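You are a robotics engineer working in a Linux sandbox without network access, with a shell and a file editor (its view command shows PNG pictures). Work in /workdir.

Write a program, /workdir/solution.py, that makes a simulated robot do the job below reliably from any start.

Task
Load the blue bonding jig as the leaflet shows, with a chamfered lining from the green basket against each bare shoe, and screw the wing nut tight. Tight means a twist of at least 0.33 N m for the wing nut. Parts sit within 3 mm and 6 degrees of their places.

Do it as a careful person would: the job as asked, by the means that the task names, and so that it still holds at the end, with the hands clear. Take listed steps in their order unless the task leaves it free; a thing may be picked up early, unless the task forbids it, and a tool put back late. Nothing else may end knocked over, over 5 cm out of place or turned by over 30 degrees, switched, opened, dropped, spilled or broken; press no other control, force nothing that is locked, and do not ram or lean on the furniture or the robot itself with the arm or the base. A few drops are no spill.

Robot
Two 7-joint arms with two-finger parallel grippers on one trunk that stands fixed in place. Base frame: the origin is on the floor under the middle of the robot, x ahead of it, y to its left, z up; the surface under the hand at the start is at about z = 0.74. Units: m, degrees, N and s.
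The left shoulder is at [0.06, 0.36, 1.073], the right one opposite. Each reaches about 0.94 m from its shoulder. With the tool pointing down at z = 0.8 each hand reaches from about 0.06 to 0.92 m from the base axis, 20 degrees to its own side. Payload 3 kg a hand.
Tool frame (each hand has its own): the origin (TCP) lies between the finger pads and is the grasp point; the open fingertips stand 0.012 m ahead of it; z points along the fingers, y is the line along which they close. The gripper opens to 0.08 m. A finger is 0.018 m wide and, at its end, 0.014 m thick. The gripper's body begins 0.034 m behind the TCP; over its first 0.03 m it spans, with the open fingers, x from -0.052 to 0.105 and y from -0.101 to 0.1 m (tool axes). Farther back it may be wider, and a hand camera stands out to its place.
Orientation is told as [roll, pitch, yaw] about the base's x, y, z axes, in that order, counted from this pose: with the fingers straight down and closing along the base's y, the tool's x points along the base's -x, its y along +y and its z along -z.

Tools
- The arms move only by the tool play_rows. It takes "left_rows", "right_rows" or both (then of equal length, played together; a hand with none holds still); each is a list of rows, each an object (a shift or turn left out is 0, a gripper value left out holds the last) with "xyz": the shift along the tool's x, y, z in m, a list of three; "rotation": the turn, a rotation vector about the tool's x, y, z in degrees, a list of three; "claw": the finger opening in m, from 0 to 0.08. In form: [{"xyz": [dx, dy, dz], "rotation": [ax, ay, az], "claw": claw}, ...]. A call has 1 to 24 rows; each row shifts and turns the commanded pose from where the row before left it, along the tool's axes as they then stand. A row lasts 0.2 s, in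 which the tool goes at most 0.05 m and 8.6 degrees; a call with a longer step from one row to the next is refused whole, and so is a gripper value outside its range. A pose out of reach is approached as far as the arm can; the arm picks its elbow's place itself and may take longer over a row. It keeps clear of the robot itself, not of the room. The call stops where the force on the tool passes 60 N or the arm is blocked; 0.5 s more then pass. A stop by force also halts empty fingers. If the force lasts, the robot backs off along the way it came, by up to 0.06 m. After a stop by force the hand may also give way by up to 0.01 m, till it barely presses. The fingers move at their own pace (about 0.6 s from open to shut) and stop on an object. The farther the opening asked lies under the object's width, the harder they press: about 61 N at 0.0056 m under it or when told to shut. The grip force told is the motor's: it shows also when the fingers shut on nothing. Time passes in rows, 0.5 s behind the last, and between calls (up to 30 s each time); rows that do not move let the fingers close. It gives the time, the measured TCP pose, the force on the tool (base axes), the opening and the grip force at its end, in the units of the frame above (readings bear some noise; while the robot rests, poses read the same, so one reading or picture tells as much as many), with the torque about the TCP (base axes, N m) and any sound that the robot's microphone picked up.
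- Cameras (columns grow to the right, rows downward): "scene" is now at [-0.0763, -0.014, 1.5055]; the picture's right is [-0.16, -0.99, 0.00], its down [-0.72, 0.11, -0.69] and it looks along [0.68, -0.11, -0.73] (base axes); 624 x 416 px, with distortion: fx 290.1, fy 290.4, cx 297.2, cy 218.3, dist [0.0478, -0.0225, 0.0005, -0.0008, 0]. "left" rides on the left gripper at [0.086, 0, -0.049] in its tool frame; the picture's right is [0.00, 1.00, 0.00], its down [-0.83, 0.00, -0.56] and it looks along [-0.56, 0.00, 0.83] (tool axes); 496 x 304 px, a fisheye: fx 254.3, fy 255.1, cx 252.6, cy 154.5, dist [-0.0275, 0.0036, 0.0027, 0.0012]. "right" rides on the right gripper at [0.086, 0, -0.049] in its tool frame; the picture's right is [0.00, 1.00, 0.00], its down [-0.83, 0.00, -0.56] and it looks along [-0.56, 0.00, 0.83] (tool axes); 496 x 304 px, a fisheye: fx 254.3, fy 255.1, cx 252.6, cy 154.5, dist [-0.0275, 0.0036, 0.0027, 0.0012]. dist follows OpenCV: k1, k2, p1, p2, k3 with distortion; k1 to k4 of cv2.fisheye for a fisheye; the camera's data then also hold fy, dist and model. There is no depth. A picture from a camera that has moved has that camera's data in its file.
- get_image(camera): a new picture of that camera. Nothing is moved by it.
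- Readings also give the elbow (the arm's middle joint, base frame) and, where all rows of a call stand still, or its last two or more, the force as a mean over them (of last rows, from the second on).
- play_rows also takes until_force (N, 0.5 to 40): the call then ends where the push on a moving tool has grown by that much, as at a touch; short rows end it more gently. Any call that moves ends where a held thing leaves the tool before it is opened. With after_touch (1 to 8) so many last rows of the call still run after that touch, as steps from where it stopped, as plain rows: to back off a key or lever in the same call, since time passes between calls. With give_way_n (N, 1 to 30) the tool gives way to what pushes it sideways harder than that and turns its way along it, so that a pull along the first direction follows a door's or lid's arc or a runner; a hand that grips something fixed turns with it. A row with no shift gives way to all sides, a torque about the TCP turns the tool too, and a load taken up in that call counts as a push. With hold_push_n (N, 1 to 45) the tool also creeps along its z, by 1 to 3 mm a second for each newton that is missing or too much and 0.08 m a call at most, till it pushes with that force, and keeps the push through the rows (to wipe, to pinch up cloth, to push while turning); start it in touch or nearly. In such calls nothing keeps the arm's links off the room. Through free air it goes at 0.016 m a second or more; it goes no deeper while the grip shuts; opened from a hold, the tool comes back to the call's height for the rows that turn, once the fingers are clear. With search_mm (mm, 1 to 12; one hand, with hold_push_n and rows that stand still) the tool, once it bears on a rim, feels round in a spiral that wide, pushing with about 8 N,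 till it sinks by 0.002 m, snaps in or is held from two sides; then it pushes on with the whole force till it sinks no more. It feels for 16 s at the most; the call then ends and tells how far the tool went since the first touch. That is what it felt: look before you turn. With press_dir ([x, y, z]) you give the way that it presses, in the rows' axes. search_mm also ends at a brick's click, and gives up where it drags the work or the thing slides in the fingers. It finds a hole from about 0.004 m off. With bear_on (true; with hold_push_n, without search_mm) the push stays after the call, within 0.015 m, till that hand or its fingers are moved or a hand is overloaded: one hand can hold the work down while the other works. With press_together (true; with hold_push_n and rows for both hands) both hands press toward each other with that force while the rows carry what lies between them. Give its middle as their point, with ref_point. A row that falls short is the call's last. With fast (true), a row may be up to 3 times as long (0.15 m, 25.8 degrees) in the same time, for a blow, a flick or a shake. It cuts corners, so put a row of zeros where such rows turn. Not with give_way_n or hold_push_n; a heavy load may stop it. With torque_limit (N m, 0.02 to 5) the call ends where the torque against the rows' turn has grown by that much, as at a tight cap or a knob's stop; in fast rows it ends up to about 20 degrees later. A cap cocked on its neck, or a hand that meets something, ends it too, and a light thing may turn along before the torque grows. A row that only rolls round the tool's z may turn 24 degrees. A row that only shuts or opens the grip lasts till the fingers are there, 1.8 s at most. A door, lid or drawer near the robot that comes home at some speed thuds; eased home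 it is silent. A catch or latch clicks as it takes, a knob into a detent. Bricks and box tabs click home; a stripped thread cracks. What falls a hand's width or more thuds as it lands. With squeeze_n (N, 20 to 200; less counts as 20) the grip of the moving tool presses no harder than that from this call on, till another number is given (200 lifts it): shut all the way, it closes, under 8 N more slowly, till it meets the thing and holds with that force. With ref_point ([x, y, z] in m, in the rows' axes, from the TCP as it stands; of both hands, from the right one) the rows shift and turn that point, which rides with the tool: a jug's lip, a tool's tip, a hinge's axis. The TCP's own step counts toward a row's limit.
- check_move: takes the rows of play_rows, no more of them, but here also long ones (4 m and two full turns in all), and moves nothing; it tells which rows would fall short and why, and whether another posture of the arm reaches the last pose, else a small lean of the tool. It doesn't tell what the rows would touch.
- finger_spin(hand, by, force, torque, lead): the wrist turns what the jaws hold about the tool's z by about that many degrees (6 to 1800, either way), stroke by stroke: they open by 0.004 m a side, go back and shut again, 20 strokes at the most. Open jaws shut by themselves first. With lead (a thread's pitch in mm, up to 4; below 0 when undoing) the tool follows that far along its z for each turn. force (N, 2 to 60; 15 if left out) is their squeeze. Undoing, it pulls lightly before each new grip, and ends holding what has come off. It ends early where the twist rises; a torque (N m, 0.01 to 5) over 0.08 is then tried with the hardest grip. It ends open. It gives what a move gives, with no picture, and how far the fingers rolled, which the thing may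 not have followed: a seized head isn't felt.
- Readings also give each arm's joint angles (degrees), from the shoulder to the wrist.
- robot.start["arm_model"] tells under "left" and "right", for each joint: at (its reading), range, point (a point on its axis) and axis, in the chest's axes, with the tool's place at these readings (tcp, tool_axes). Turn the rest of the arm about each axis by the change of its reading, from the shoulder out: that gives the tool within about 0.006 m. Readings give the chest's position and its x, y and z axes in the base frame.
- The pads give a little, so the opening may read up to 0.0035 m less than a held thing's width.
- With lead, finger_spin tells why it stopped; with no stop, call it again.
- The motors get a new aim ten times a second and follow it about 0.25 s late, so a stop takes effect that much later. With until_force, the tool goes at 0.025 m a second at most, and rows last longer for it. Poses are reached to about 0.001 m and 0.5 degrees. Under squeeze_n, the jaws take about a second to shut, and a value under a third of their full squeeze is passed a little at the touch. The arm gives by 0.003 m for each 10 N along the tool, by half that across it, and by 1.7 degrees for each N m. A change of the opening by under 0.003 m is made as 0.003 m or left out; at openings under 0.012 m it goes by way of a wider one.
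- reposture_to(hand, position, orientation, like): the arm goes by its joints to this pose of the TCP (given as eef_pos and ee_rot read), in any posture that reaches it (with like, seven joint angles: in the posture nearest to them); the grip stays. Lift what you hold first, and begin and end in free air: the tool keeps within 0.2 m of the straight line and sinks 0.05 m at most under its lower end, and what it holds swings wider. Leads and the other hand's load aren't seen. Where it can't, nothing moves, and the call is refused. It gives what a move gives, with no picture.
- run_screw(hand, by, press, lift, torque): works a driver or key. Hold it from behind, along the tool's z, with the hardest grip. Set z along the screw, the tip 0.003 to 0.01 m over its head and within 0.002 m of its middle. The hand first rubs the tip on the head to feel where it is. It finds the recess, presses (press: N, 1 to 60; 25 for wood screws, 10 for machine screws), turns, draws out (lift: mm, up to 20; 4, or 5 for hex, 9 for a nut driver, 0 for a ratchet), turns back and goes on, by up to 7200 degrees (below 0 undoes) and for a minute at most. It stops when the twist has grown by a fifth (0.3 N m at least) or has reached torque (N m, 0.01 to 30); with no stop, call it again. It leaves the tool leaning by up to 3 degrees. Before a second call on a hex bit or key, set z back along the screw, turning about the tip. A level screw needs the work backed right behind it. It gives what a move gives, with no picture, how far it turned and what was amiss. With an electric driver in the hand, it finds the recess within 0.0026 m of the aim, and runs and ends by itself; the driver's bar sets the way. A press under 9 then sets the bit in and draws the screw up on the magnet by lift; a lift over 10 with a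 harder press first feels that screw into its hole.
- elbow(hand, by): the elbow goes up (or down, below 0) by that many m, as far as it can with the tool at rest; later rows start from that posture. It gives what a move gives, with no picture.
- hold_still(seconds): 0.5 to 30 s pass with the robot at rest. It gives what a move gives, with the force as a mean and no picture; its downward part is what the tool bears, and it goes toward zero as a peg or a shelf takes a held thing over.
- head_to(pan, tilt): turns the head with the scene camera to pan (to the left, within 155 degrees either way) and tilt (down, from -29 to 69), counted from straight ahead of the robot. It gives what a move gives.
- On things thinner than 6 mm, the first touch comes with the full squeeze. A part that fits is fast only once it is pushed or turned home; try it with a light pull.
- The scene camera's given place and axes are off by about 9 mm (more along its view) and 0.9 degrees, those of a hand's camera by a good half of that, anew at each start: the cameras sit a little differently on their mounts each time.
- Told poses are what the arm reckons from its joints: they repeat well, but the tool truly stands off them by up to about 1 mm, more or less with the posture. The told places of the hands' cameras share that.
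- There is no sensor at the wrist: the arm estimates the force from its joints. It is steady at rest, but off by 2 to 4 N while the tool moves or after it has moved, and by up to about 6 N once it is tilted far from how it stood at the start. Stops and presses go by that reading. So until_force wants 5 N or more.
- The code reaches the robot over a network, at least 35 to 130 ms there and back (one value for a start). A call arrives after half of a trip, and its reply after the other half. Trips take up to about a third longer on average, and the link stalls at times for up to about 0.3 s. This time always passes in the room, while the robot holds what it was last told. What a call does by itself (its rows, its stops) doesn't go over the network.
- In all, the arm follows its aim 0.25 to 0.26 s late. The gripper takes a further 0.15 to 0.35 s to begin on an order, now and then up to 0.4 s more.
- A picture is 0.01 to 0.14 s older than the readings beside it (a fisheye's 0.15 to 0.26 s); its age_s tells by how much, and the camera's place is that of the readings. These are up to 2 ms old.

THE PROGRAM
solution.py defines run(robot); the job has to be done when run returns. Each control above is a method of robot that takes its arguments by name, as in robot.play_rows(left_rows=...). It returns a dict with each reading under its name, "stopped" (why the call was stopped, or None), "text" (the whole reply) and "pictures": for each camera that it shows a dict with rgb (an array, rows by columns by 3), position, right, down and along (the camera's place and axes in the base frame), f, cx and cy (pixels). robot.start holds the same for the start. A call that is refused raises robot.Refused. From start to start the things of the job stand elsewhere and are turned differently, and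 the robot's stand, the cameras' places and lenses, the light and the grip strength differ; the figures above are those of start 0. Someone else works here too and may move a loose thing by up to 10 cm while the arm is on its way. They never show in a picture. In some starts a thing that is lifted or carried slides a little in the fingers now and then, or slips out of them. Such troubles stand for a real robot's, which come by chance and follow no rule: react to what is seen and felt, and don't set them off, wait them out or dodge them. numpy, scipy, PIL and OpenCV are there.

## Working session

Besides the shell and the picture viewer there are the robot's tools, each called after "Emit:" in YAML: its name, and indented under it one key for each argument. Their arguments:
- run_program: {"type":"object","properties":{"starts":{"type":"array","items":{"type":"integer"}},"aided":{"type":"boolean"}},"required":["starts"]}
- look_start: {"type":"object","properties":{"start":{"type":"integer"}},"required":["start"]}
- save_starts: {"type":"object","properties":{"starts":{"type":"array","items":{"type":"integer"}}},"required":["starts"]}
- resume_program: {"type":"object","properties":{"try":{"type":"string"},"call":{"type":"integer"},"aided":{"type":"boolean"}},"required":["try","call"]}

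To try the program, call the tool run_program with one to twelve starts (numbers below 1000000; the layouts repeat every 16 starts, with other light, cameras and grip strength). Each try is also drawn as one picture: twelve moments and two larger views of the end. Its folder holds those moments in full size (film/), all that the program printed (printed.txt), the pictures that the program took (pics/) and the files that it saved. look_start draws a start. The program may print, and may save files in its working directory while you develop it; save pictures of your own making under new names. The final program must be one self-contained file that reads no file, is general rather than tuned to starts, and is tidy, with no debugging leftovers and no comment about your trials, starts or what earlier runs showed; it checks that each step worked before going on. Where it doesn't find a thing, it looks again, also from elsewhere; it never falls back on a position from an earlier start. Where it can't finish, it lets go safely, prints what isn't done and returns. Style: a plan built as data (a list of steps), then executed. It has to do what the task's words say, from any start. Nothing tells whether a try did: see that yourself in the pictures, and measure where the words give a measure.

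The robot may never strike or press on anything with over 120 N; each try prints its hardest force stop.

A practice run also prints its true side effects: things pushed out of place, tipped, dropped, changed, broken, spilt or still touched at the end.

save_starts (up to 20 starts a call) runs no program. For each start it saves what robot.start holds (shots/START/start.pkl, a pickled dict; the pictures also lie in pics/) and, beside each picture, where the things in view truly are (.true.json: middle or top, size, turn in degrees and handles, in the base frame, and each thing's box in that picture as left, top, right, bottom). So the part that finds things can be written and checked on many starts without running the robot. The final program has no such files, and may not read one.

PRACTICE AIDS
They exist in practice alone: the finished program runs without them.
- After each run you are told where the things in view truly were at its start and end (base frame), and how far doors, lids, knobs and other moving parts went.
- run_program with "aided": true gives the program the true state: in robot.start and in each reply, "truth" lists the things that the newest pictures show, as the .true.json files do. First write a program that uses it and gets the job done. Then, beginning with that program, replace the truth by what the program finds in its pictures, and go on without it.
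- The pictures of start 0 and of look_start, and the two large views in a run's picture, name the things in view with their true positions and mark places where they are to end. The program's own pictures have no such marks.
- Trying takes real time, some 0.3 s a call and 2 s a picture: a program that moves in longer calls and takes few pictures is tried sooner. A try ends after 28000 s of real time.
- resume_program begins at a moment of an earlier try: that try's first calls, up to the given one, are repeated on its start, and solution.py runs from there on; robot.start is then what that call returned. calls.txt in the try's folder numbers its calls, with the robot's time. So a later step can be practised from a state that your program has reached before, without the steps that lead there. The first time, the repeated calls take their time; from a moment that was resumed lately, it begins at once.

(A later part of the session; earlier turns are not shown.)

```bash
cd /workdir; ls; wc -l dev/p*.py; cat dev/p8_job.py
```

```text
bak
build.sh
dev
final.sh
pics
runs
shots
sm.sh
solution.py
start0
tr.sh
v
     8 dev/p0_doc.py
   218 dev/p1_geom.py
    36 dev/p2_models.py
   214 dev/p3_vision.py
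   229 dev/p4_find.py
   225 dev/p5_hand.py
   213 dev/p6_kinds.py
   366 dev/p7_bench.py
   599 dev/p8_job.py
     9 dev/p9_run.py
  2117 total


# ---------------------------------------------------------------- doing the job

HOVER, ATTEMPTS, WOUND_BACK = 55.0, 10, 140.0
LOOSE_PARTS_HEIGHT, CLUTTER_HEIGHT = 0.029, 0.048
FEELERS = MM * np.array([(0, 0), (0, 0), (1.4, 0), (-1.4, 0), (0, 1.4), (0, -1.4)])


@dataclass
class Way:
    """How a part gets to a seat: grasp is the tool's pose at the grip, held the part's pose in the tool."""
    hand: Hand
    grip: Grip
    part: Part
    grasp: np.ndarray
    held: np.ndarray
    seat: np.ndarray


class Job:
    def __init__(self, robot):
        self.robot, self.bench = robot, Bench()
        self.hands = [Hand(robot, "right"), Hand(robot, "left")]
        self.active, self.scene = None, None
        self.way, self.holding = None, False
        self.failures = []          # ways that ended in trouble
        self.troubles = Trouble, robot.Refused, ValueError, IndexError      # the last two: a fit with nothing to go by

    # ------------------------------------------------------------ getting about

    def travel(self, hand, goal, load=None, opening=None):
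        """Rise, cross at the least height that clears everything, and come down on the goal."""
        bench, start, boxes = self.bench, hand.aim, hand_boxes(max(hand.opening, opening or 0), 0)
        if load is not None:
            boxes = np.concatenate([boxes, [[load.min(0), load.max(0)]]])
        clouds = bench.clouds(margin=7.0)

        def clear(pose):
            unseen = LOOSE_PARTS_HEIGHT if bench.from_stud(pose[:3, 3]) < 0.26 else CLUTTER_HEIGHT
            return (np.isfinite(hand.strain(pose, 12)) and lowest(pose, boxes) > bench.table + unseen
                    and lowest(pose, BODY_BOXES) > bench.table + CLUTTER_HEIGHT
                    and np.isfinite(crowding(pose, boxes, clouds)))

        bearing = hand.bearing((start[:3, 3] + goal[:3, 3]) / 2)
        detours = [[]] + [[tool_pose((*(hand.shoulder[:2] + polar(away, bearing)), 0), yaw_and_tilt(like)[0])]
                          for away in (0.55, 0.42) for like in (start, goal)]
        heights = bench.table + np.arange(0.06 if load is None else 0.044, 0.33, 0.009)
        for detour, height in itertools.product(detours, heights):
            stops = [at_least(pose, height) for pose in (start, *detour, goal)]
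            if all(map(clear, stops)) and all(clear(p) for a, b in zip(stops, stops[1:]) for p in hand.path(a, b, 15)):
                hand.move(*stops, goal, stride=STRIDE if load is None else LOADED_STRIDE, opening=opening)
                return
        raise Trouble(f"the {hand.side} hand has no clear way")

    def unwind(self, hand):
        """Bring an arm that has wound itself up back to its first posture, high over the table."""
        if hand.wound_up():
            with suppress(Trouble):
                hand.move(at_least(hand.aim, self.bench.table + 0.27), stride=LOADED_STRIDE)
            hand.reposture()
            print("DBG unwound", hand.joints)

    def use(self, hand):
        """Make this the hand at work: the other one goes aside, and this one's camera is calibrated."""
        if self.active:
            self.unwind(self.active)
        if self.active not in (None, hand):
            self.travel(self.active, self.active.park)
        self.active = hand
        if not hand.calibrated:
            self.calibrate(hand)

    def viewpoint(self, hand, target, distance, yaw, pitch):
        """The cost and the pose of the best look at a target, near this heading (from the arm's) and pitch."""
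        bench, boxes, clouds = self.bench, hand_boxes(OPEN), self.bench.clouds(margin=15.0)

        def hindrance(pose):
            if lowest(pose, boxes) < bench.table + 0.088:
                return np.inf
            return crowding(pose, boxes, clouds) + 3 * bench.screened(target, (pose @ hand.camera)[:3, 3])

        poses = [(0.03 * abs(y) + 0.1 * abs(p) + hand.strain(pose), pose)
                 for y in (0, 25, -25, 50, -50) for p in (0, -10, -20, -30, -40) if pitch + p > -26
                 for pose in [hand.looking_at(target, distance, hand.bearing(target) + yaw + y, pitch + p)]]
        return cheapest(poses, hindrance)

    # ------------------------------------------------------------ finding things

    def get_bearings(self):
        """Put both arms aside and find the jig, the basket and the leaflets with the head's camera."""
        for hand in self.hands:
            hand.move(hand.park, opening=OPEN)
        pan, tilt = self.robot.start["head pan, tilt"]
        for turned in (0, 30, -30, 60, -60):
            if turned:
                self.robot.head_to(pan=pan + turned, tilt=tilt)
            self.scene = View(self.robot.get_image(camera="scene")["pictures"]["scene"])
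            jig = find_blue_plate(self.scene, Map((0.6, 0), 0.7, 0.003), TABLE_GUESS + PLATE_THICK * MM)
            if jig is not None:
                self.bench.set_jig(jig)
                self.map_room()
                return
        raise Trouble("the blue jig was not found")

    def map_room(self):
        """Place the basket and the leaflets by the head's picture, shifted so that its jig falls on the known one."""
        bench, jig = self.bench, self.bench.jig[:3, 3]
        shown = find_blue_plate(self.scene, Map(jig, 0.2, 0.003), jig[2])
        if shown is not None:
            self.scene.pose = shift(*(jig - shown[:3, 3])) @ self.scene.pose
        beyond = np.linalg.norm(jig[:2] - self.scene.pose[:2, 3])
        bench.boards = find_boards(self.scene, Map(jig, 0.8, 0.003), bench.table, beyond)
        guess, = scan(self.scene, Map(jig, 0.5, 0.004), BASKET, BASKETS.tint, bench.table, np.arange(0, 180, 3), 1)
        bench.basket = Part(BASKETS, guess)

    def calibrate(self, hand):
        """Look at the jig from several sides to learn where it is and how the hand's camera truly sits."""
        bench, first = self.bench, not any(h.calibrated for h in self.hands)
        views, spotted, guess = [], [], bench.jig
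        for distance, yaw, pitch in ((0.21, 0, 25), (0.17, -75, 22), (0.17, 0, -15), (0.17, 75, 22), (0.17, 60, -5),
                                     (0.19, -45, 0), (0.24, 30, 15), (0.24, -30, 15)):
            pose = self.viewpoint(hand, guess[:3, 3] + 0.01 * UP, distance, yaw, pitch)[1]
            if pose is None or len(views) == 5:
                continue
            self.travel(hand, pose, opening=OPEN)
            view = hand.look()
            unsure = first and not views
            if unsure:
                plate = find_blue_plate(view, Map(guess[:3, 3], 0.16, 0.002), guess[2, 3])
                guess = guess if plate is None else plate
            others = [(p.kind.shape, p.pose) for p in bench.placed]
            support, jig = spot_jig(view, guess, others, (0, 90, 180, 270) if unsure else (0,))
            if support > 0.6:
                views, spotted, guess = views + [view], spotted + [jig], level(jig)
        if len(views) < 3:
            raise Trouble(f"the {hand.side} camera does not make out the jig")
        hand.mount, jig = calibrate(views, spotted)
        hand.calibrated = True
        print("DBG calibrated", hand.side, len(views), as_six(hand.mount), as_six(jig))
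        if first:
            bench.set_jig(jig)
            self.map_room()

    def find_basket(self):
        self.bench.basket.quality = 0.0
        self.survey({BASKETS: 1}, self.bench.basket.middle)

    def take_stock(self):
        self.use(self.hands[0])
        self.find_basket()
        self.survey({SHOES: 3, RINGS: 1, CONES: 1, WASHERS: 1, NUTS: 1})

    def look_at(self, spot, distance, yaw, pitch):
        """A view of a spot by the hand that has it easier, or None if neither gets there."""
        looks = [(cost + 4 * (hand is not self.active), hand, pose) for hand in self.hands
                 for cost, pose in [self.viewpoint(hand, spot, distance, yaw, pitch)] if pose is not None]
        if looks:
            _, hand, pose = min(looks, key=lambda look: look[0])
            self.use(hand)
            with suppress(Trouble):
                self.travel(hand, pose, opening=OPEN)
                return hand.look()
        return None

    def survey(self, wanted, near=None):
        """Look over the table, outward from a place, till as many of each kind are known as wanted."""
        bench = self.bench
        missing = lambda: [kind for kind, count in wanted.items() if len(bench.known(kind)) < count]
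        away = bench.jig[:3, 3] - bench.basket.middle
        spots = bench.spots_round(bench.jig[:3, 3] + 0.13 * away / np.linalg.norm(away) if near is None else near)
        for yaw, distance in ((0, 0.27), (60, 0.22), (-60, 0.22)):
            views = []
            for spot in spots[:40 if yaw == 0 else 9]:
                if not missing():
                    return
                if not any(v.shows_well(spot) for v in views) and (view := self.look_at(spot, distance, yaw, 22)):
                    views.append(view)
                    for kind in missing():
                        bench.notice(view, kind)
                    print("DBG survey", spot, [(p.kind.name, round(p.quality, 2)) for p in bench.loose])
            if missing() and yaw == 0:      # a doubtful sighting may stand in the missing part's place
                bench.loose = [part for part in bench.loose if part.quality > SURE]

    def search(self):
        """Look for the part that has gone astray: round its last place from three sides, then all over the table."""
        bench, lost = self.bench, self.bench.astray
        if lost.kind is LININGS:
            self.find_basket()
        for spot in bench.spots_round(lost.middle)[:9]:
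            views = [view for yaw in (-50, 0, 50) if (view := self.look_at(spot, 0.22, yaw, 22 - abs(yaw) / 3))]
            if len(views) > 1:
                if lost.kind is WASHERS and bench.rest is not None:
                    bench.rest = bench.rest_in(views, bench.rest[:3, 3], 40, bench.bodies(), bench.rest)
                bench.notice_fallen(views, spot)
            for view in views:
                if bench.astray:
                    bench.notice(view, lost.kind)
            if not bench.astray:
                return
        self.survey({lost.kind: len(bench.known(lost.kind)) + 1}, lost.middle)
        bench.astray = None

    def find(self, kind):
        """The parts of a kind to choose from; one that lies on the jig goes first."""
        bench = self.bench
        if not bench.astray and not bench.known(kind):
            self.survey({kind: 1}, bench.basket.middle if kind is LININGS else None)
            if not bench.known(kind):
                bench.astray = Part(kind, bench.basket.pose if kind is LININGS else bench.jig)
        if bench.astray:
            self.search()
        if not bench.known(kind):
            raise Hopeless(f"no {kind.name} was found")
        return [part for part in bench.known(kind) if bench.from_stud(part.cloud).min() < 0.065] or bench.known(kind)

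    # ------------------------------------------------------------ choosing a way

    def grasp_cost(self, hand, grip, part, grasp):
        boxes = hand_boxes(grip.opening, grip.width)
        cost = self.bench.table_cost(grasp, boxes) + 0.1 * hand.strain(raised(grasp, HOVER), 8)
        if not np.isfinite(cost) or gap(grasp, BODY_BOXES, part.cloud) < 4:
            return np.inf
        way_in = (gap(raised(grasp, by), hand_boxes(grip.opening), part.cloud) for by in (0, 6, 12))
        if lean(part.pose) > 10 and min(way_in) < 0.5:
            return np.inf
        cost += 8 * min(self.bench.screened(part.cloud[::20], (raised(grasp, 12) @ hand.camera)[:3, 3]), 0.6)
        for failed in self.failures:
            cost += 3 * (failed.hand is hand) * np.exp(-np.sum((as_six(inv(failed.grasp) @ grasp) / 25) ** 2))
        clouds = self.bench.clouds(without=part)
        return cost + crowding(grasp, boxes, clouds) + 2 * max(2.5 - gap(grasp, boxes, clouds[-1][0]), 0)

    def release(self, grip, part, tool):
        """The cost of letting a part go with the tool at this pose, and how far (mm) above it that has to be."""
        bench, fall, boxes = self.bench, part.kind.fall, hand_boxes(grip.loose, grip.width)
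        if not np.isfinite(bench.table_cost(raised(tool, fall), boxes)):
            return np.inf, fall
        clouds = bench.clouds(without=part)
        cost = lambda by, clouds: bench.table_cost(raised(tool, by), boxes) + crowding(raised(tool, by), boxes, clouds)
        free = lambda by: np.isfinite(cost(by, clouds))
        low, high = 0.0, 0.0 if free(0) else fall
        if not free(high):
            return np.inf, fall
        while high - low > 0.6:
            low, high = (low, (low + high) / 2) if free((low + high) / 2) else ((low + high) / 2, high)
        return 0.12 * high + cost(high, clouds[:-1]), high

    def best_seat(self, hand, grip, part, seats, twist):
        """The cost of putting a held part on the easiest seat, and that seat; the wrist is now at this twist."""
        twist, weight = (WOUND_BACK, 0.05) if part.kind is NUTS else (twist, 0.003)
        ends = [(hand.strain(seat @ grip.pose), seat) for place in seats for seat in part.kind.spun(place)]
        ends = [(cost + weight * abs(hand.twist(seat @ grip.pose) - twist), seat)
                for cost, seat in ends if np.isfinite(cost)]
        return cheapest(ends, lambda seat: self.release(grip, part, seat @ grip.pose)[0])

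    def chooser(self, grips, parts):
        """A function that gives the easiest way to bring one of the parts to one of some seats, or None."""
        @cache
        def best_grasp(hand, grip):
            costs, motions = grip.slack
            grasps = [(hand.strain(grasp) + cost, (part, grasp))
                      for part in parts for pose in part.kind.spun(part.pose) @ grip.pose if pose[2, 2] < 0
                      for cost, grasp in zip(costs, pose @ motions)]
            return cheapest(grasps, lambda item: self.grasp_cost(hand, grip, *item))

        def choose(seats):
            ways = {}

            def effort(option):
                hand, grip = option
                if all((seat @ grip.pose)[2, 2] >= 0 for seat in seats):
                    return np.inf
                taking, taken = best_grasp(hand, grip)
                if taken is None:
                    return np.inf
                putting, seat = self.best_seat(hand, grip, taken[0], seats, hand.twist(taken[1]))
                ways[option] = Way(hand, grip, *taken, inv(grip.pose), seat)
                return taking + putting

            options = [(1.5 * (hand is not self.active) + 1.5 * (not hand.calibrated) + grip.cost, (hand, grip))
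< truncated lines 305-334 >
..., 360, 30), (0, 15), (0, 10, -10, 20, -20, 23, -23)):
            start = tool_pose(behind, yaw, pitch, roll) @ shift(z=-FINGERTIP * MM)
            start = shift(z=behind[2] - lowest(start, boxes)) @ start
            cost += 0.1 * (pitch + abs(roll))
            options += [(cost + hand.strain(start) + 3 * (hand is not self.active), (hand, start, push))
                        for hand in self.hands]
        bench.lose(part)
        clouds = bench.clouds()

        def effort(option):
            hand, start, push = option
            poses = [raised(shift(*share * push) @ start, by) for share in (0, 0.5, 1) for by in (0, 25)]
            blocked = any(np.isinf(hand.strain(pose, 8) + bench.table_cost(pose, boxes))
                          or np.isinf(crowding(pose, boxes, clouds)) for pose in poses)
            return np.inf if blocked else crowding(start, boxes, [*clouds, (part.cloud, 1.0)])

        if option := cheapest(options, effort)[1]:
            hand, start, push = option
            print("DBG shove", hand.side, push / MM, as_six(start), yaw_and_tilt(start))
            self.use(hand)
            self.travel(hand, raised(start, 25), opening=0)
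            if hand.lower(25) < 1:
                hand.play(hand.path(hand.aim, shift(*push) @ hand.aim, 2 * CREEP), until_force=TOUCH)
                bench.astray.pose = shift(*push) @ part.pose
            hand.move(raised(hand.aim, HOVER), stride=NEAR_STRIDE)
            hand.grip(OPEN)
        return option is not None

    def approach(self, kind, seats):
        """Bring a hand over a part that is still where it was seen; returns its way and if that leads to the jig."""
        for _ in range(5):
            way, direct = self.plan(kind, seats)
            self.way, hand, grip, part = way, way.hand, way.grip, way.part
            self.use(hand)
            before = part.pose
            self.travel(hand, raised(way.grasp, HOVER), opening=grip.opening)
            if self.bench.look_again(hand.look(), part):
                way.grasp, moved = part.pose @ inv(before) @ way.grasp, max(misfit(kind, part.pose, before))
                if moved < 1 or (moved < 15 and np.isfinite(self.grasp_cost(hand, grip, part, way.grasp))):
                    return way, direct
        raise Trouble(f"the {kind.name} is not where it was seen")

    def pick(self, way):
        """Take a part; from here on its place counts as unknown, till it is seen again."""
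        hand, grip, part, name = way.hand, way.grip, way.part, way.part.kind.name
        hold = inv(part.pose) @ way.grasp
        top = (part.cloud[:, 2].max() - lowest(way.grasp, hand_boxes(grip.opening))) / MM
        hand.move(raised(way.grasp, top + 5), stride=15)
        self.bench.lose(part)
        if not self.bench.look_closely(hand.look(), part):
            raise Trouble(f"the {name} has moved")
        hand.trim(raised(part.pose @ hold, top + 3))
        left = hand.lower((hand.pose[2, 3] - (part.pose @ hold)[2, 3]) / MM)
        print("DBG grasp off", as_six(inv(part.pose @ hold) @ hand.pose), left)
        if left > 1.5:
            raise Trouble(f"the fingers met something at the {name}")
        hand.grip(grip.width - 8)
        print("DBG width", hand.opening)
        if not grip.holds(hand.opening):
            raise Trouble(f"the grip missed the {name}")
        self.holding = True
        hand.move(raised(hand.aim, 22), stride=5)
        self.check_hold(way)

    def check_hold(self, way):
        """Feel whether the part is still in the fingers; if not, it lies on the way since it was last felt."""
        part, now = self.bench.astray, way.hand.pose @ way.held
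        if not way.grip.holds(way.hand.opening):
            part.pose, self.holding = shift(*(now - part.pose)[:3, 3] / 2) @ part.pose, False
            raise Trouble(f"the {part.kind.name} slipped from the fingers")
        part.pose = now

    def carry_to(self, way, height):
        load = carry(way.held, way.part.kind.shape.points)
        self.travel(way.hand, raised(way.seat @ inv(way.held), height), load)
        self.check_hold(way)

    def see_hold(self, way):
        """Measure how the part sits in the fingers; returns the view and whether the part shows in it."""
        view = way.hand.look()
        held = self.bench.held_in(view, way.part.kind, way.grip)
        way.held = way.held if held is None else held
        return view, held is not None

    def line_up(self, way, aside):
        """Measure the held part against the jig and bring it just over its seat; returns the tool's seated pose."""
        hand, kind = way.hand, way.part.kind
        for _ in range(3):
            view, seen = self.see_hold(way)
            if not seen:
                raise Trouble(f"the {kind.name} is not seen in the fingers")
            jig = self.bench.jig_in(view, [(kind.shape, view.tool @ way.held)])
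            goal = level(jig) @ inv(self.bench.jig) @ way.seat @ inv(way.held) @ shift(*aside)
            off = as_six(inv(goal) @ raised(hand.pose, (goal[2, 3] - hand.pose[2, 3]) / MM))
            print("DBG line up", as_six(inv(self.bench.jig) @ jig), off)
            if np.linalg.norm(off[:3]) < 4 and np.linalg.norm(off[3:]) < 4:
                break
            hand.move(raised(goal, kind.entry + 8), stride=NEAR_STRIDE)
        hand.trim(raised(goal, kind.entry + 3))
        self.check_hold(way)
        return goal

    def feel_in(self, way):
        """Lower a held part onto its seat, again a little aside if it catches; returns the tool's seated pose."""
        hand, kind = way.hand, way.part.kind
        for aside in FEELERS[:, ::-1] if kind is LININGS else FEELERS:
            goal = self.line_up(way, aside)
            above = lambda: (hand.pose[2, 3] - goal[2, 3]) / MM
            end = THREAD_LENGTH - 3 if kind is NUTS else self.release(way.grip, way.part, goal)[1] + 0.3
            hand.lower(above() - end, until=TOUCH if kind is NUTS else FIRM_TOUCH)
            print("DBG lowered", end, above(), hand.force)
            if above() < (THREAD_LENGTH + 2.2 if kind is NUTS else max(kind.fall, end + 1.2) + 0.8):
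                return goal
            hand.move(raised(goal, kind.entry + 8), stride=5)
        raise Trouble(f"the {kind.name} does not go onto its seat")

    def let_go(self, hand, grip):
        hand.grip(grip.loose)
        self.holding = False
        hand.move(raised(hand.aim, 15), stride=5, opening=grip.loose)
        hand.move(raised(hand.aim, HOVER - 15), opening=OPEN)

    def set_aside(self, way):
        """Set the part down on the table, to take it anew."""
        hand = way.hand
        self.carry_to(way, 30)
        self.see_hold(way)
        goal = way.seat @ inv(way.held)
        hand.move(raised(goal, 28), stride=NEAR_STRIDE)
        hand.lower(28 - self.release(way.grip, way.part, goal)[1])
        self.bench.tilted += [way.seat] if lean(way.seat) > 1 else []
        self.let_go(hand, way.grip)

    def fetch(self, kind, seats):
        """Take a part with a grip that brings it to a free seat; on the way it may be set down and taken anew."""
        for _ in range(4):
            way, direct = self.approach(kind, self.bench.free_seats(kind, seats))
            self.pick(way)
            if direct:
                self.carry_to(way, kind.entry + 9)
                return way
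            self.set_aside(way)
        raise Trouble(f"no grip brings the {kind.name} to its seat")

    def confirm(self, hand, kind, seat):
        """Check, from more sides if in doubt, that a part sits on its seat; one seen off it counts as loose again."""
        bench, target, views = self.bench, carry(seat, kind.shape.middle), []
        facing, side = yaw_and_tilt(hand.aim)[0] - hand.bearing(target), -np.copysign(80, hand.twist(hand.aim))
        for turned in (0, side, -side):
            if turned:
                pose = self.viewpoint(hand, target, 0.16, facing + turned, 5)[1]
                if pose is None:
                    continue
                self.travel(hand, pose, opening=OPEN)
            views.append(hand.look())
            part, (distance, angle) = bench.seated_in(views, kind, seat)
            print("DBG seated", kind.name, round(part.quality, 2), as_six(inv(seat) @ part.pose), distance, angle)
            seated = part.quality > 0.45 and distance < 3.5 and angle < 4.2
            if seated and (turned or not kind.perches):
                break
        if not seated:
            if part.quality > 0.6:
                bench.add(part)
            raise Trouble(f"the {kind.name} is not on its seat")
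        bench.placed.append(Part(kind, seat, part.quality))
        bench.astray, bench.tilted = None, []

    def load(self, kind, seats):
        """Put a part on a free seat; one that has fallen onto it stays, and one caught on a rib is pushed home."""
        for part, seat in itertools.product(self.find(kind), self.bench.free_seats(kind, seats)):
            off = max(misfit(kind, part.pose, seat))
            if off < 3.5:
                self.bench.lose(part)
            if off < 3.5 or (kind.perches and off < 14 and 3 < lean(part.pose) < 10
                             and self.shove(part, self.bench.ways_home(part))):
                self.confirm(self.active, kind, seat)
                return
        way = self.fetch(kind, seats)
        self.feel_in(way)
        self.let_go(way.hand, way.grip)
        self.confirm(way.hand, kind, way.seat)

    # ------------------------------------------------------------ the wing nut

    def start_thread(self, kind, seats):
        """Set the nut on the stud, unless it has fallen onto it, and give it its first turn under a light push."""
        for part in self.find(kind):
            if self.bench.from_stud(part.pose[:3, 3]) < 3 * MM and lean(part.pose) < 5:
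                self.bench.lose(part)
                self.confirm(self.active, kind, level(part.pose))
                return
        way = self.fetch(kind, seats)
        hand = way.hand
        seated = self.feel_in(way)[2, 3]
        stud, start, stroke = (hand.pose @ way.held)[:3, 3], raised(hand.aim, -1.5), hand.twist(hand.aim) + 90
        hand.play([about(stud, turn(z=-angle)) @ raised(start, -PITCH * angle / 360)
                   for angle in np.linspace(0, stroke, int(stroke / SWING) + 2)], torque_limit=JAMMED)
        print("DBG nut started", (hand.pose[2, 3] - seated) / MM, hand.force, hand.moment)
        nut = shift(*way.seat[:3, 3]) @ shift(z=hand.pose[2, 3] - seated) @ turn(z=heading(hand.pose @ way.held))
        self.let_go(hand, way.grip)
        self.confirm(hand, kind, nut)

    def tighten(self):
        """Turn the nut, half a turn a stroke, till the twist has risen twice at the same place."""
        hand, bench, nut = self.active, self.bench, self.bench.placed[-1]
        seat, wide = bench.jig @ shift(z=NUT_SEAT * MM), BY_THE_WINGS.opening
        tools = [nut.pose @ turn(z=angle) @ BY_THE_HUB.pose for angle in (0, 180)]
        tool = min(tools, key=lambda pose: abs(hand.twist(pose) - 40))
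        self.travel(hand, raised(tool, 24), opening=wide)
        if hand.lower((hand.pose[2, 3] - tool[2, 3]) / MM) > 2:
            raise Trouble("the fingers met something at the wing nut")
        hand.trim(tool)
        height, stops = (nut.pose[2, 3] - seat[2, 3]) / MM, 0
        while stops < 2:
            if height < -4.5:
                raise Trouble("the wing nut does not come tight")
            hand.grip(0)
            if not BY_THE_HUB.holds(hand.opening):
                raise Trouble("the grip missed the wing nut")
            before = hand.twist(hand.pose)
            stopped = hand.roll(60 if stops else before + 90, 2.6 if stops else 23 if height > 4 else SWING,
                                PITCH * (height > 0), torque_limit=TIGHT)
            stroke = before - hand.twist(hand.pose)
            print("DBG stroke", round(height, 1), round(stroke), hand.force, hand.moment, round(hand.opening, 1))
            if stopped and "torque" not in stopped:
                raise Trouble(f"the turn was held up: {stopped}")
            height -= PITCH * stroke / 360
            stops = 0 if not stopped else stops + 1 if stroke < 15 else 1
            nut.pose = about(seat[:3, 3], turn(z=-stroke)) @ raised(nut.pose, -PITCH * stroke / 360)
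            if stops < 2 and hand.twist(hand.pose) < -45:
                hand.grip(wide)
                hand.roll(-180)
        self.let_go(hand, BY_THE_WINGS)
        bench.placed.remove(nut)
        part, (distance, _) = bench.seated_in([hand.look()], NUTS, seat)
        bench.placed.append(part)
        print("DBG tight", round(part.quality, 2), as_six(inv(seat) @ part.pose), distance)
        if height > 3 and (part.quality < 0.45 or distance > 3):
            raise Hopeless("the wing nut jams before it is down")

    # ------------------------------------------------------------ carrying out the plan

    def recover(self):
        """After a trouble: set down what the hand still holds, and bring the hand into free air."""
        hand, way, holding = self.active, self.way, self.holding
        self.way, self.holding = None, False
        self.failures += [way] if way else []
        if hand is None:
            return
        if holding:
            self.bench.astray.pose = hand.pose @ way.held
        hand.move(raised(hand.aim, 10 if holding else 0), stride=5)
        if holding and way.grip.holds(hand.opening):
            self.unwind(hand)
            seats = (self.best_seat(hand, way.grip, way.part, places, hand.twist(hand.aim))[1]
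                     for places in self.bench.free_places(way.part))
            way.seat = next((seat for seat in seats if seat is not None), way.part.pose)
            self.set_aside(way)
        else:
            hand.grip(way.grip.opening if way else hand.opening + 14)
            hand.move(at_least(raised(hand.aim, 5), self.bench.table + 0.11), stride=NEAR_STRIDE)

    def carry_out(self, action, *arguments):
        """Do one step of the plan, with new attempts after troubles; returns whether it is done."""
        troubled = False
        for _ in range(ATTEMPTS):
            try:
                if troubled:
                    self.recover()
                getattr(self, action)(*arguments)
                self.way = None
                return True
            except self.troubles as trouble:
                print(f"Trouble: {trouble}.")
                troubled = True
                if isinstance(trouble, Hopeless):
                    break
        return False

    def withdraw(self):
        """Let go of everything and put the arm aside."""
        for _ in range(3):
            try:
                self.recover()
                if self.active:
                    self.unwind(self.active)
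                    self.travel(self.active, self.active.park, opening=OPEN)
                return
            except self.troubles as trouble:
                print(f"Trouble: {trouble}.")
```

```bash
cd /workdir; cat dev/p7_bench.py
```

```text
# ---------------------------------------------------------------- what is known of the bench

TABLE_GUESS, BASKET_HEIGHT, SHOVE = 0.74, 76.0, 30.0
SURE, GOOD, FAIR = 1.45, 1.17, 0.92
RIM_INSIDE, RIM_OUTSIDE = (0.137, 0.090), (0.149, 0.102)
BASKET_WALLS = MM * np.vstack(
    [np.c_[wall, np.full(len(wall), z)] for z in (10, 25, 40, 55, 66, 76)
     for wall in [np.vstack(rounded(116 + z * 0.32, 70 + z * 0.3, 25))[::7]]]
    + [np.c_[rim, np.full(len(rim), z)] for z in (66, 76) for rim in [np.vstack(rounded(147, 100, 28))[::7]]])


def level(pose):
    return shift(*pose[:3, 3]) @ turn(z=heading(pose))


def misfit(kind, pose, wanted):
    """How far a part is from a pose: the distance of its middle (mm) and the angle (degrees) that matters."""
    off = inv(wanted) @ pose
    angle = np.hypot(lean(off), wrap(heading(off), kind.period) if kind.period else 0)
    return np.linalg.norm(carry(off, kind.shape.middle) - kind.shape.middle) / MM, angle


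def likeliest(views, part, others, freedom):
    """Of a part's fitted pose and those that it is easily mistaken for, the one that the views bear out best."""
    def support(pose):
        return np.mean([Match(v, v.pose, part.kind.shape, pose, [*others, *v.fingers], 2.0).support() for v in views])

    poses = [(support(part.pose), part.pose)]
    if poses[0][0] > 0.4:
        for rival in sorted((part.pose @ change for change in part.kind.lookalikes), key=support)[-3:]:
            rival = refine_in_all(views, part.kind.shape, rival, others, freedom, (2, 1.5))[0]
            poses.append((support(rival) - 0.02, rival))
    return max(poses, key=lambda pose: pose[0])


class Bench:
    """The jig, the table, the parts on both, and the other things that the hands must keep off."""

    def __init__(self):
        self.jig, self.table, self.basket, self.rest = None, TABLE_GUESS, None, None
        self.boards, self.loose, self.placed = [], [], []
        self.ground = []            # places that are known to be on the table
        self.tilted = []            # the poses other than upright at which the part in work has been set down
        self.astray = None          # a part that has left its known place, where it was last seen or felt

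    # ------------------------------------------------------------ room

    def set_jig(self, pose):
        self.jig, self.table = level(pose), pose[2, 3] - (PLATE_THICK + 0.4) * MM

    def from_stud(self, points):
        return np.linalg.norm(points[..., :2] - self.jig[:2, 3], axis=-1)

    def bodies(self, without=None):
        """What may hide a thing from a camera."""
        return [(JIG, self.jig)] + [part.body for part in self.placed + self.loose if part is not without]

    def clouds(self, without=None, margin=0.0):
        """What a hand must keep off, each with its margin; the jig with its load comes last."""
        clouds = [(board, 12.0) for board in self.boards]
        if self.basket:
            clouds.append((carry(self.basket.pose, BASKET_WALLS), 4.0))
        if self.rest is not None:
            clouds.append((carry(self.rest, REST.cloud), 0.7))
        clouds += [(p.cloud, 1.5) for p in self.loose if p is not without]
        work = [carry(self.jig, JIG.cloud)] + [p.cloud for p in self.placed if p is not without]
        return [(points, max(least, margin)) for points, least in clouds + [(np.vstack(work), 0.7)]]

    def solids(self, without=None):
        return np.vstack([points for points, _ in self.clouds(without)])

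    def floor(self, point):
        """The height of the table or, within the basket, of its bottom."""
        return self.table + BASKET_FLOOR * MM * self.in_basket(point)

    def table_cost(self, tool, boxes):
        """What it costs to have the hand this low; infinite where it comes too close to the table."""
        body = (lowest(tool, BODY_BOXES) - self.table) / MM
        return 0.1 * max(45 - body, 0) if body > 8 and lowest(tool, boxes) > self.floor(tool[:3, 3]) + MM else np.inf

    def in_basket(self, points, half=(0.122, 0.076)):
        return np.all(np.abs(carry(inv(self.basket.pose), points)[..., :2]) < half, -1)

    def screened(self, points, eye):
        """The share of the points that the basket's wall hides from an eye."""
        heights, rim = points[..., 2:], self.table + BASKET_HEIGHT * MM
        at_rim = points + (eye - points) * np.clip((rim - heights) / (eye[2] - heights), 0, 1)
        return np.mean(np.where(self.in_basket(points), ~self.in_basket(at_rim, RIM_INSIDE),
                                self.in_basket(at_rim, RIM_OUTSIDE)))

    def behind_boards(self, point):
        """Whether a point lies at a leaflet's foot or beyond its line, as seen from the jig before it."""
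        for start, *_, end in (board[board[:, 2] < self.table + MM] for board in self.boards):
            back = np.cross(UP, end - start) / np.linalg.norm(end - start)
            if self.from_stud((start + end) / 2) < 0.6 and (self.jig[:3, 3] - start) @ back < -0.15:
                if (point - start) @ back > -0.02:
                    return True
        return False

    def spots_round(self, place):
        """Spots on the table to look at, those nearest to a place first."""
        spots = np.r_[place[:2], self.table] + grid(450, 450, 0, step=150)
        spots = sorted(spots, key=lambda spot: np.linalg.norm(spot - place) + 0.1 * self.from_stud(spot))
        return [spot for spot in spots if self.from_stud(spot) < 0.55 and not self.behind_boards(spot)]

    def free_seats(self, kind, seats):
        """The seats that hold no part of this kind yet, those next to the basket first."""
        taken = [part.pose for part in self.placed if part.kind is kind]
        seats = [seat for seat in self.jig @ seats if all(misfit(kind, pose, seat)[0] > 15 for pose in taken)]
        return sorted(seats, key=lambda seat: np.linalg.norm(carry(seat, kind.shape.middle) - self.basket.middle))

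    def free_places(self, part):
        """Lists of poses at which a part could be set down, well inside the table and clear of other things."""
        kind = part.kind
        hollows = [carry(self.basket.pose, grid(100, 60, 0, step=20)), *(ring.middle for ring in self.known(RINGS))]
        taken = cKDTree(np.vstack([self.solids(without=part), *hollows])[:, :2])
        ground = np.vstack([*self.ground, carry(self.jig, JIG.points), carry(self.basket.pose, BASKET_WALLS)])
        hull = cv2.convexHull(ground[:, :2].astype(np.float32))
        spots = np.r_[self.jig[:2, 3], self.table] + grid(240, 240, 0, step=15)
        inland = np.array([cv2.pointPolygonTest(hull, tuple(spot[:2]), True) for spot in spots])
        room = taken.query(spots[:, :2])[0] - np.linalg.norm(kind.shape.points - kind.shape.middle, axis=1).max()
        merit = np.minimum(room, 0.06) + 0.6 * np.minimum(inland, 0.05) - 0.2 * self.from_stud(spots)
        merit[(room < 0.008) | (inland < -0.01) | (self.from_stud(spots) > 0.24)] = -np.inf
        best = []
        while len(best) < 3 and np.isfinite(merit.max()):
            best.append(spots[merit.argmax()])
            merit[np.linalg.norm(spots - best[-1], axis=1) < 0.09] = -np.inf
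        for tilt, spot in itertools.product([UPRIGHT, *kind.tilts], best):
            poses = [shift(*spot) @ kind.lying(turned) for turned in kind.headings(tilt, 30)]
            yield [pose for pose in poses if abs(pose[0, 2]) < 0.6
                   and not any(np.allclose(pose[:3, :3], used[:3, :3]) for used in self.tilted)]

    def ways_out(self, part):
        """Pushes that give a part more room: for each its cost, a place behind it for a fingertip, and the shift."""
        others, cloud = cKDTree(self.solids(without=part)), part.cloud
        inland = self.basket.middle if self.in_basket(part.middle) else self.jig[:3, 3]
        for angle in range(0, 360, 30):
            way = turn(z=angle)[:3, 0] * MM
            room = [others.query(cloud + 2 * MM * UP + by * way)[0].min() / MM for by in np.linspace(0, SHOVE, 5)]
            if min(room) > min(room[0], 3) - 1:
                ahead, aside, _ = carry(turn(z=-angle), cloud - part.middle).T / MM
                behind = part.middle + (ahead[abs(aside) < 14].min() - 17) * way
                cost = 0.4 * max(45 - room[-1], 0) + 250 * np.linalg.norm((part.middle + SHOVE * way - inland)[:2])
                for share in (0.35, 0.75):
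                    yield cost + 8 * share, (*behind[:2], cloud[:, 2].min() + share * np.ptp(cloud[:, 2])), SHOVE * way

    def ways_home(self, lining):
        """The push, just over the shoes, that brings the raised end of a lining down from a rib."""
        side = np.sign(lining.pose[2, 1])
        end = level(lining.pose) @ turn(z=34.6 * side) @ shift(x=52 * MM)
        way = -side * end[:3, 1] * MM
        return [(0.0, (*(end[:3, 3] - 18 * way)[:2], self.jig[2, 3] + (SHOE_HEIGHT + 2) * MM), SHOVE * way)]

    # ------------------------------------------------------------ parts that lie about

    def known(self, kind):
        if kind is BASKETS:
            return [self.basket] if self.basket.quality else []
        return [part for part in self.loose if part.kind is kind]

    def lose(self, part):
        self.loose.remove(part)
        self.astray = replace(part)

    def can_lie(self, part):
        """Whether a part touches the table, the jig or another part, without being sunk into the first two."""
        cloud = part.cloud
        over_table = cloud[:, 2].min() - self.table
        if over_table < -5 * MM or np.mean(JIG.holds(carry(inv(self.jig), cloud + 4 * MM * UP))) > 0.04:
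            return False
        return over_table < 6 * MM or cKDTree(self.solids()).query(cloud)[0].min() < 6 * MM

    def judge(self, view, part, match, others):
        """The quality of a part's fit, which is 0 if too little shows or its hue is wrong."""
        kind = part.kind
        thing, ground = colours(view, *part.body, others)
        standing_out = np.dot(kind.tint, thing - ground)
        too_pale = kind.hues != GREY and standing_out < 0.25 * any(kind.tint)
        if match.count < 0.35 * len(kind.shape.points) or not has_hue(thing, kind.hues) or too_pale:
            return 0.0
        outline = best_shift([view], kind.shape, [part.pose], np.zeros((1, 3)), others)[0]
        return match.support() + outline + 0.5 * np.clip(standing_out, 0, 1)

    def fit(self, views, guess, others, reaches):
        """Fit a part in some views and judge it."""
        pose, matches = refine_in_all(views, *guess.body, others, guess.freedom, reaches)
        if guess.kind.lookalikes:
            pose = likeliest(views, replace(guess, pose=pose), others, guess.freedom)[1]
            matches = refine_in_all(views, guess.kind.shape, pose, others, guess.freedom, ())[1]
        part = replace(guess, pose=pose)
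        qualities = [self.judge(view, part, match, others) for view, match in zip(views, matches)]
        part.quality = np.mean(sorted(qualities)[-2:])
        return part

    def examine(self, view, guess, span, others):
        """Fit a part within span (mm) of a guess."""
        turns = (0, -6, 6, -12, 12) if guess.kind.period and guess.kind is not BASKETS else (0,)
        pose = best_shift([view], guess.kind.shape, [about(guess.middle, turn(z=a)) @ guess.pose for a in turns],
                          grid(span, span, 0, step=span / 8), others)[1]
        return self.fit([view], replace(guess, pose=pose), others, (3, 2, 1.5))

    def notice(self, view, kind):
        """Add the parts of this kind that a view shows standing on the table or in the basket."""
        centre = view.pose[:3, 3] + view.pose[:3, 2] * (self.table - view.pose[2, 3]) / view.pose[2, 2]
        area = Map(centre, 0.27, 0.004 if kind is BASKETS else 0.0015)
        yaws = np.arange(0, kind.period, {LININGS: 7.5, SHOES: 7.5, BASKETS: 3}.get(kind, 15)) if kind.period else [0]
        for floor in kind.floors:
            for pose in scan(view, area, kind.shape, kind.tint, self.table + floor * MM, yaws,
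                             {LININGS: 7, SHOES: 5, BASKETS: 1}.get(kind, 3)):
                guess = Part(kind, pose)
                if kind is LININGS and not self.in_basket(guess.middle):
                    continue
                part = self.examine(view, guess, 12, [])
                if part.quality > GOOD and np.linalg.norm(part.middle - view.pose[:3, 3]) < 0.42:
                    rest = self.rest_in([view], part.middle, 4, [part.body]) if kind is WASHERS and floor else None
                    part.quality += 0.3 * (rest is not None)
                    self.add(part)
                    if rest is not None and part in self.loose:
                        self.rest = rest
                        return

    def notice_fallen(self, views, spot):
        """Add the part that has gone astray if the views show it near a spot, whichever way up and whatever on."""
        kind, others, found = self.astray.kind, self.bodies(), []
        space, quality = Space(views, spot, others, kind.hues), lambda part: part.quality

        def try_at(pose):
            part = self.fit(views, Part(kind, pose, tumbled=True), others, (4, 3, 2, 1.5))
            if all(np.linalg.norm(part.middle - p.middle) > 0.012 for p in self.placed + self.loose if p.kind is kind):
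                found.append(part)

        for leanings in ([UPRIGHT], *([turn(*polar(angle, way)) for way in range(0, 360, 60)] for angle in (18, 38))):
            first = len(found)
            for tilt in (UPRIGHT, *kind.rests):
                poses = [kind.lying(turned) for leaning in leanings for turned in kind.headings(leaning @ tilt, 10)]
                count = 4 if len(poses) == 1 else 1
                places = [place for pose in poses for place in space.best_places(kind.shape, pose, count)]
                for _, pose in sorted(places, key=lambda place: -place[0])[:4]:
                    try_at(pose)
            for part in sorted(found[first:], key=quality)[-2:]:
                if 0.5 < part.quality < SURE:
                    try_at(best_turn(views, *part.body, (12, 8, 8, 5, 5, 3), grid(3, 3, 3, step=1.5), others))
            part = max(filter(self.can_lie, found), key=quality, default=None)
            print("DBG fallen", *(f"{p.quality:.2f} {(p.middle / MM).round()} {lean(p.pose):.0f}{'' if self.can_lie(p) else '!'};" for p in sorted(found, key=lambda p: -p.quality)[:3]))
            if part and part.quality > SURE:
                break
        if part and part.quality > GOOD:
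            self.add(self.settled(part))

    def settled(self, part):
        """A part that is seen on the bare floor, at just the tilt that it must have there; any other as it is."""
        kind, floor = part.kind, self.floor(part.middle)
        for rest, pose in itertools.product((UPRIGHT, *kind.rests), kind.spun(part.pose)):
            up = pose[:3, :3] @ rest[2, :3]
            if up[2] > np.cos(np.radians(4.5)) and part.cloud[:, 2].min() < floor + 1.2 * MM:
                turned = turn(*np.degrees(np.cross(up, UP))) @ pose
                return Part(kind, shift(*part.middle[:2], floor) @ kind.lying(turned), part.quality)
        return part

    def add(self, part):
        """Keep a sighting, unless a better one or the loaded jig has its place."""
        if part.kind is BASKETS:
            self.basket = part
            return
        rivals = [other for other in self.loose
                  if max(other.overlap(part), part.overlap(other)) > (0.5 if part.tumbled or other.tumbled else 0.2)]
        rank = lambda p: p.quality + 0.45 * (p.kind is CONES)        # the cone's top looks like the washer
        on_plate = np.abs(carry(inv(self.jig), part.middle)[:2]).max() < PLATE * MM
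        if all(rank(other) < rank(part) for other in rivals) and (part.tumbled or not on_plate):
            self.loose = [other for other in self.loose if other not in rivals] + [part]
            self.ground.append(part.middle)
            if self.astray and self.astray.kind is part.kind and all(other.kind is not part.kind for other in rivals):
                self.astray = None

    def rest_in(self, views, place, span, others, otherwise=None):
        """The pose of the washer's rest, if the views show it within span (mm) of a place."""
        poses = [shift(*place[:2], self.table) @ turn(z=yaw) for yaw in range(0, 180, 6)]
        pose = best_shift(views, REST, poses, grid(span, span, 0, step=2), others, blur=1.5)[1]
        pose, matches = refine_in_all(views, REST, pose, others, [2, 2, 0.4, 0.01, 0.01, 3], (3, 2, 1.5))
        return pose if np.mean([match.support() for match in matches]) > 0.52 else otherwise

    def look_again(self, view, part):
        """Bring a part's pose up to date; returns whether it is still there."""
        kind = part.kind
        seen = self.examine(view, part, 10, self.bodies(without=part))
        print("DBG again", kind.name, round(seen.quality, 2), as_six(inv(part.pose) @ seen.pose))
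        if seen.quality < FAIR:
            self.lose(part)
            return False
        part.pose, part.quality = seen.pose, seen.quality
        if kind is WASHERS and part.middle[2] > self.table + 10 * MM:
            self.rest = self.rest_in([view], part.middle, 4, [part.body], self.rest)
        for other in self.loose:
            if other is not part and np.linalg.norm(other.middle - part.middle) < 0.05:
                seen = self.examine(view, other, 6, self.bodies(without=other))
                other.pose = seen.pose if seen.quality > GOOD else other.pose
        return True

    def look_closely(self, view, part):
        """Fit a part once more, just before the grip; returns whether it is still there, as far as can be seen."""
        if self.screened(part.cloud, view.pose[:3, 3]) > 0.25:
            return True
        others, freedom = self.bodies(without=part), np.minimum(part.freedom, 1)
        pose, match = refine(view, *part.body, others, freedom, (7, 5, 3, 2, 1.5))
        print("DBG close", round(match.support(), 2), match.count, as_six(inv(part.pose) @ pose))
        if match.support() > 0.5:
            part.pose = pose
        return match.support() > 0.4

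    # ------------------------------------------------------------ parts in the hand and on the jig

    def jig_in(self, view, others):
        """The jig as this view has it, which takes up the arm's error at this pose."""
        others = [part.body for part in self.placed + self.loose] + others
        pose, match = refine(view, JIG, self.jig, others, [1.0, 1.0, 0.5, 0.15, 0.15, 0.3], (4, 3, 2, 1.5))
        return pose if match.count > 150 and match.support() > 0.45 else self.jig

    def held_in(self, view, kind, grip):
        """The pose in the tool of a part that may have slid or turned in its grip; None if it is not seen there."""
        shape, tool, others = kind.shape, view.tool, self.bodies()
        pad, gripped = tool @ shift(z=8 * MM), tool @ inv(grip.pose)
        slid = lambda x, pose: pad @ nudge(x) @ inv(pad) @ pose

        def fitted(start, doubt):
            x, (match,) = fit_edges(lambda x: [(view, view.pose, shape, slid(x, start), others + view.fingers)],
                                    [0.7, 0.4, 0.7, 1.5, 2.0, 1.5], (4, 3, 2, 1.5))
            sideways = as_six(inv(pad) @ slid(x, start) @ inv(gripped) @ pad)[0]
            print("DBG held", round(match.support(), 2), match.count, as_six(inv(pad) @ slid(x, start) @ inv(gripped) @ pad))
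            return match.support() - doubt * (1 + abs(sideways)), slid(x, start)

        overhang = carry(inv(grip.pose), shape.middle)[1]
        sags = np.sign(overhang) * np.arange(0, 19, 2) if abs(overhang) > 0.03 else [0]
        fits = [fitted(gripped, 0)]
        for twist in (0, 4, -4, 8, -8):
            poses = [slid([0, 0, 0, sag, swing, twist], gripped)
                     for sag in sags for swing in (0, -3, 3, -6, 6, -10, 10, -18, 18)]
            pose = best_shift([view], shape, poses, (grid(2, 1, 4) + 3 * MM * UP) @ tool[:3, :3].T, others)[1]
            fits.append(fitted(pose, 0.05))
            if max(support for support, _ in fits) > 0.76:
                break
            pose = best_turn([view], shape, pose, (4, 3, 2, 1), grid(1, 1, 1) @ tool[:3, :3].T, others)
            fits.append(fitted(pose, 0.05))
        support, pose = max(fits, key=lambda fit: fit[0])
        if kind is LININGS:
            fits = [likeliest([view], Part(kind, start), others, np.ones(6)) for start in (fits[0][1], pose)]
            support, pose = max([(support + 0.05, pose), *fits], key=lambda fit: fit[0])
        return inv(tool) @ pose if support > 0.4 else None

    def seated_in(self, views, kind, seat):
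        """The part near a seat as some views show it, and how far it is from that seat; the last view is a new one."""
        others, view = self.bodies(), views[-1]
        if kind is NUTS:
            poses = [seat @ turn(z=angle) for angle in range(0, 180, 4)]
            turned = best_shift([view], NUT, poses, grid(2, 2, 2), others, blur=1.5)[1]
            seat = seat @ turn(z=heading(inv(seat) @ turned))
        view.pose = self.jig @ inv(level(self.jig_in(view, [(kind.shape, seat)]))) @ view.pose
        perched = [best_shift(views, kind.shape, [seat @ perch], grid(4, 4, 6) + 5 * MM * UP, others)[1]
                   for perch in (UPRIGHT, *kind.perches)]
        fits, freedom = [], [1.5, 1.5, 1.5, 2, 2, 2 if kind.period else 0.01]
        for start in (seat, *perched):
            pose, matches = refine_in_all(views, kind.shape, start, others, freedom, (4, 3, 2, 1.5))
            fits.append(Part(kind, pose, np.mean([match.support() for match in matches]), tumbled=True))
        part = max(fits, key=lambda fit: fit.quality + 0.03 * (fit is fits[0]))
        return part, misfit(kind, part.pose, seat)
```

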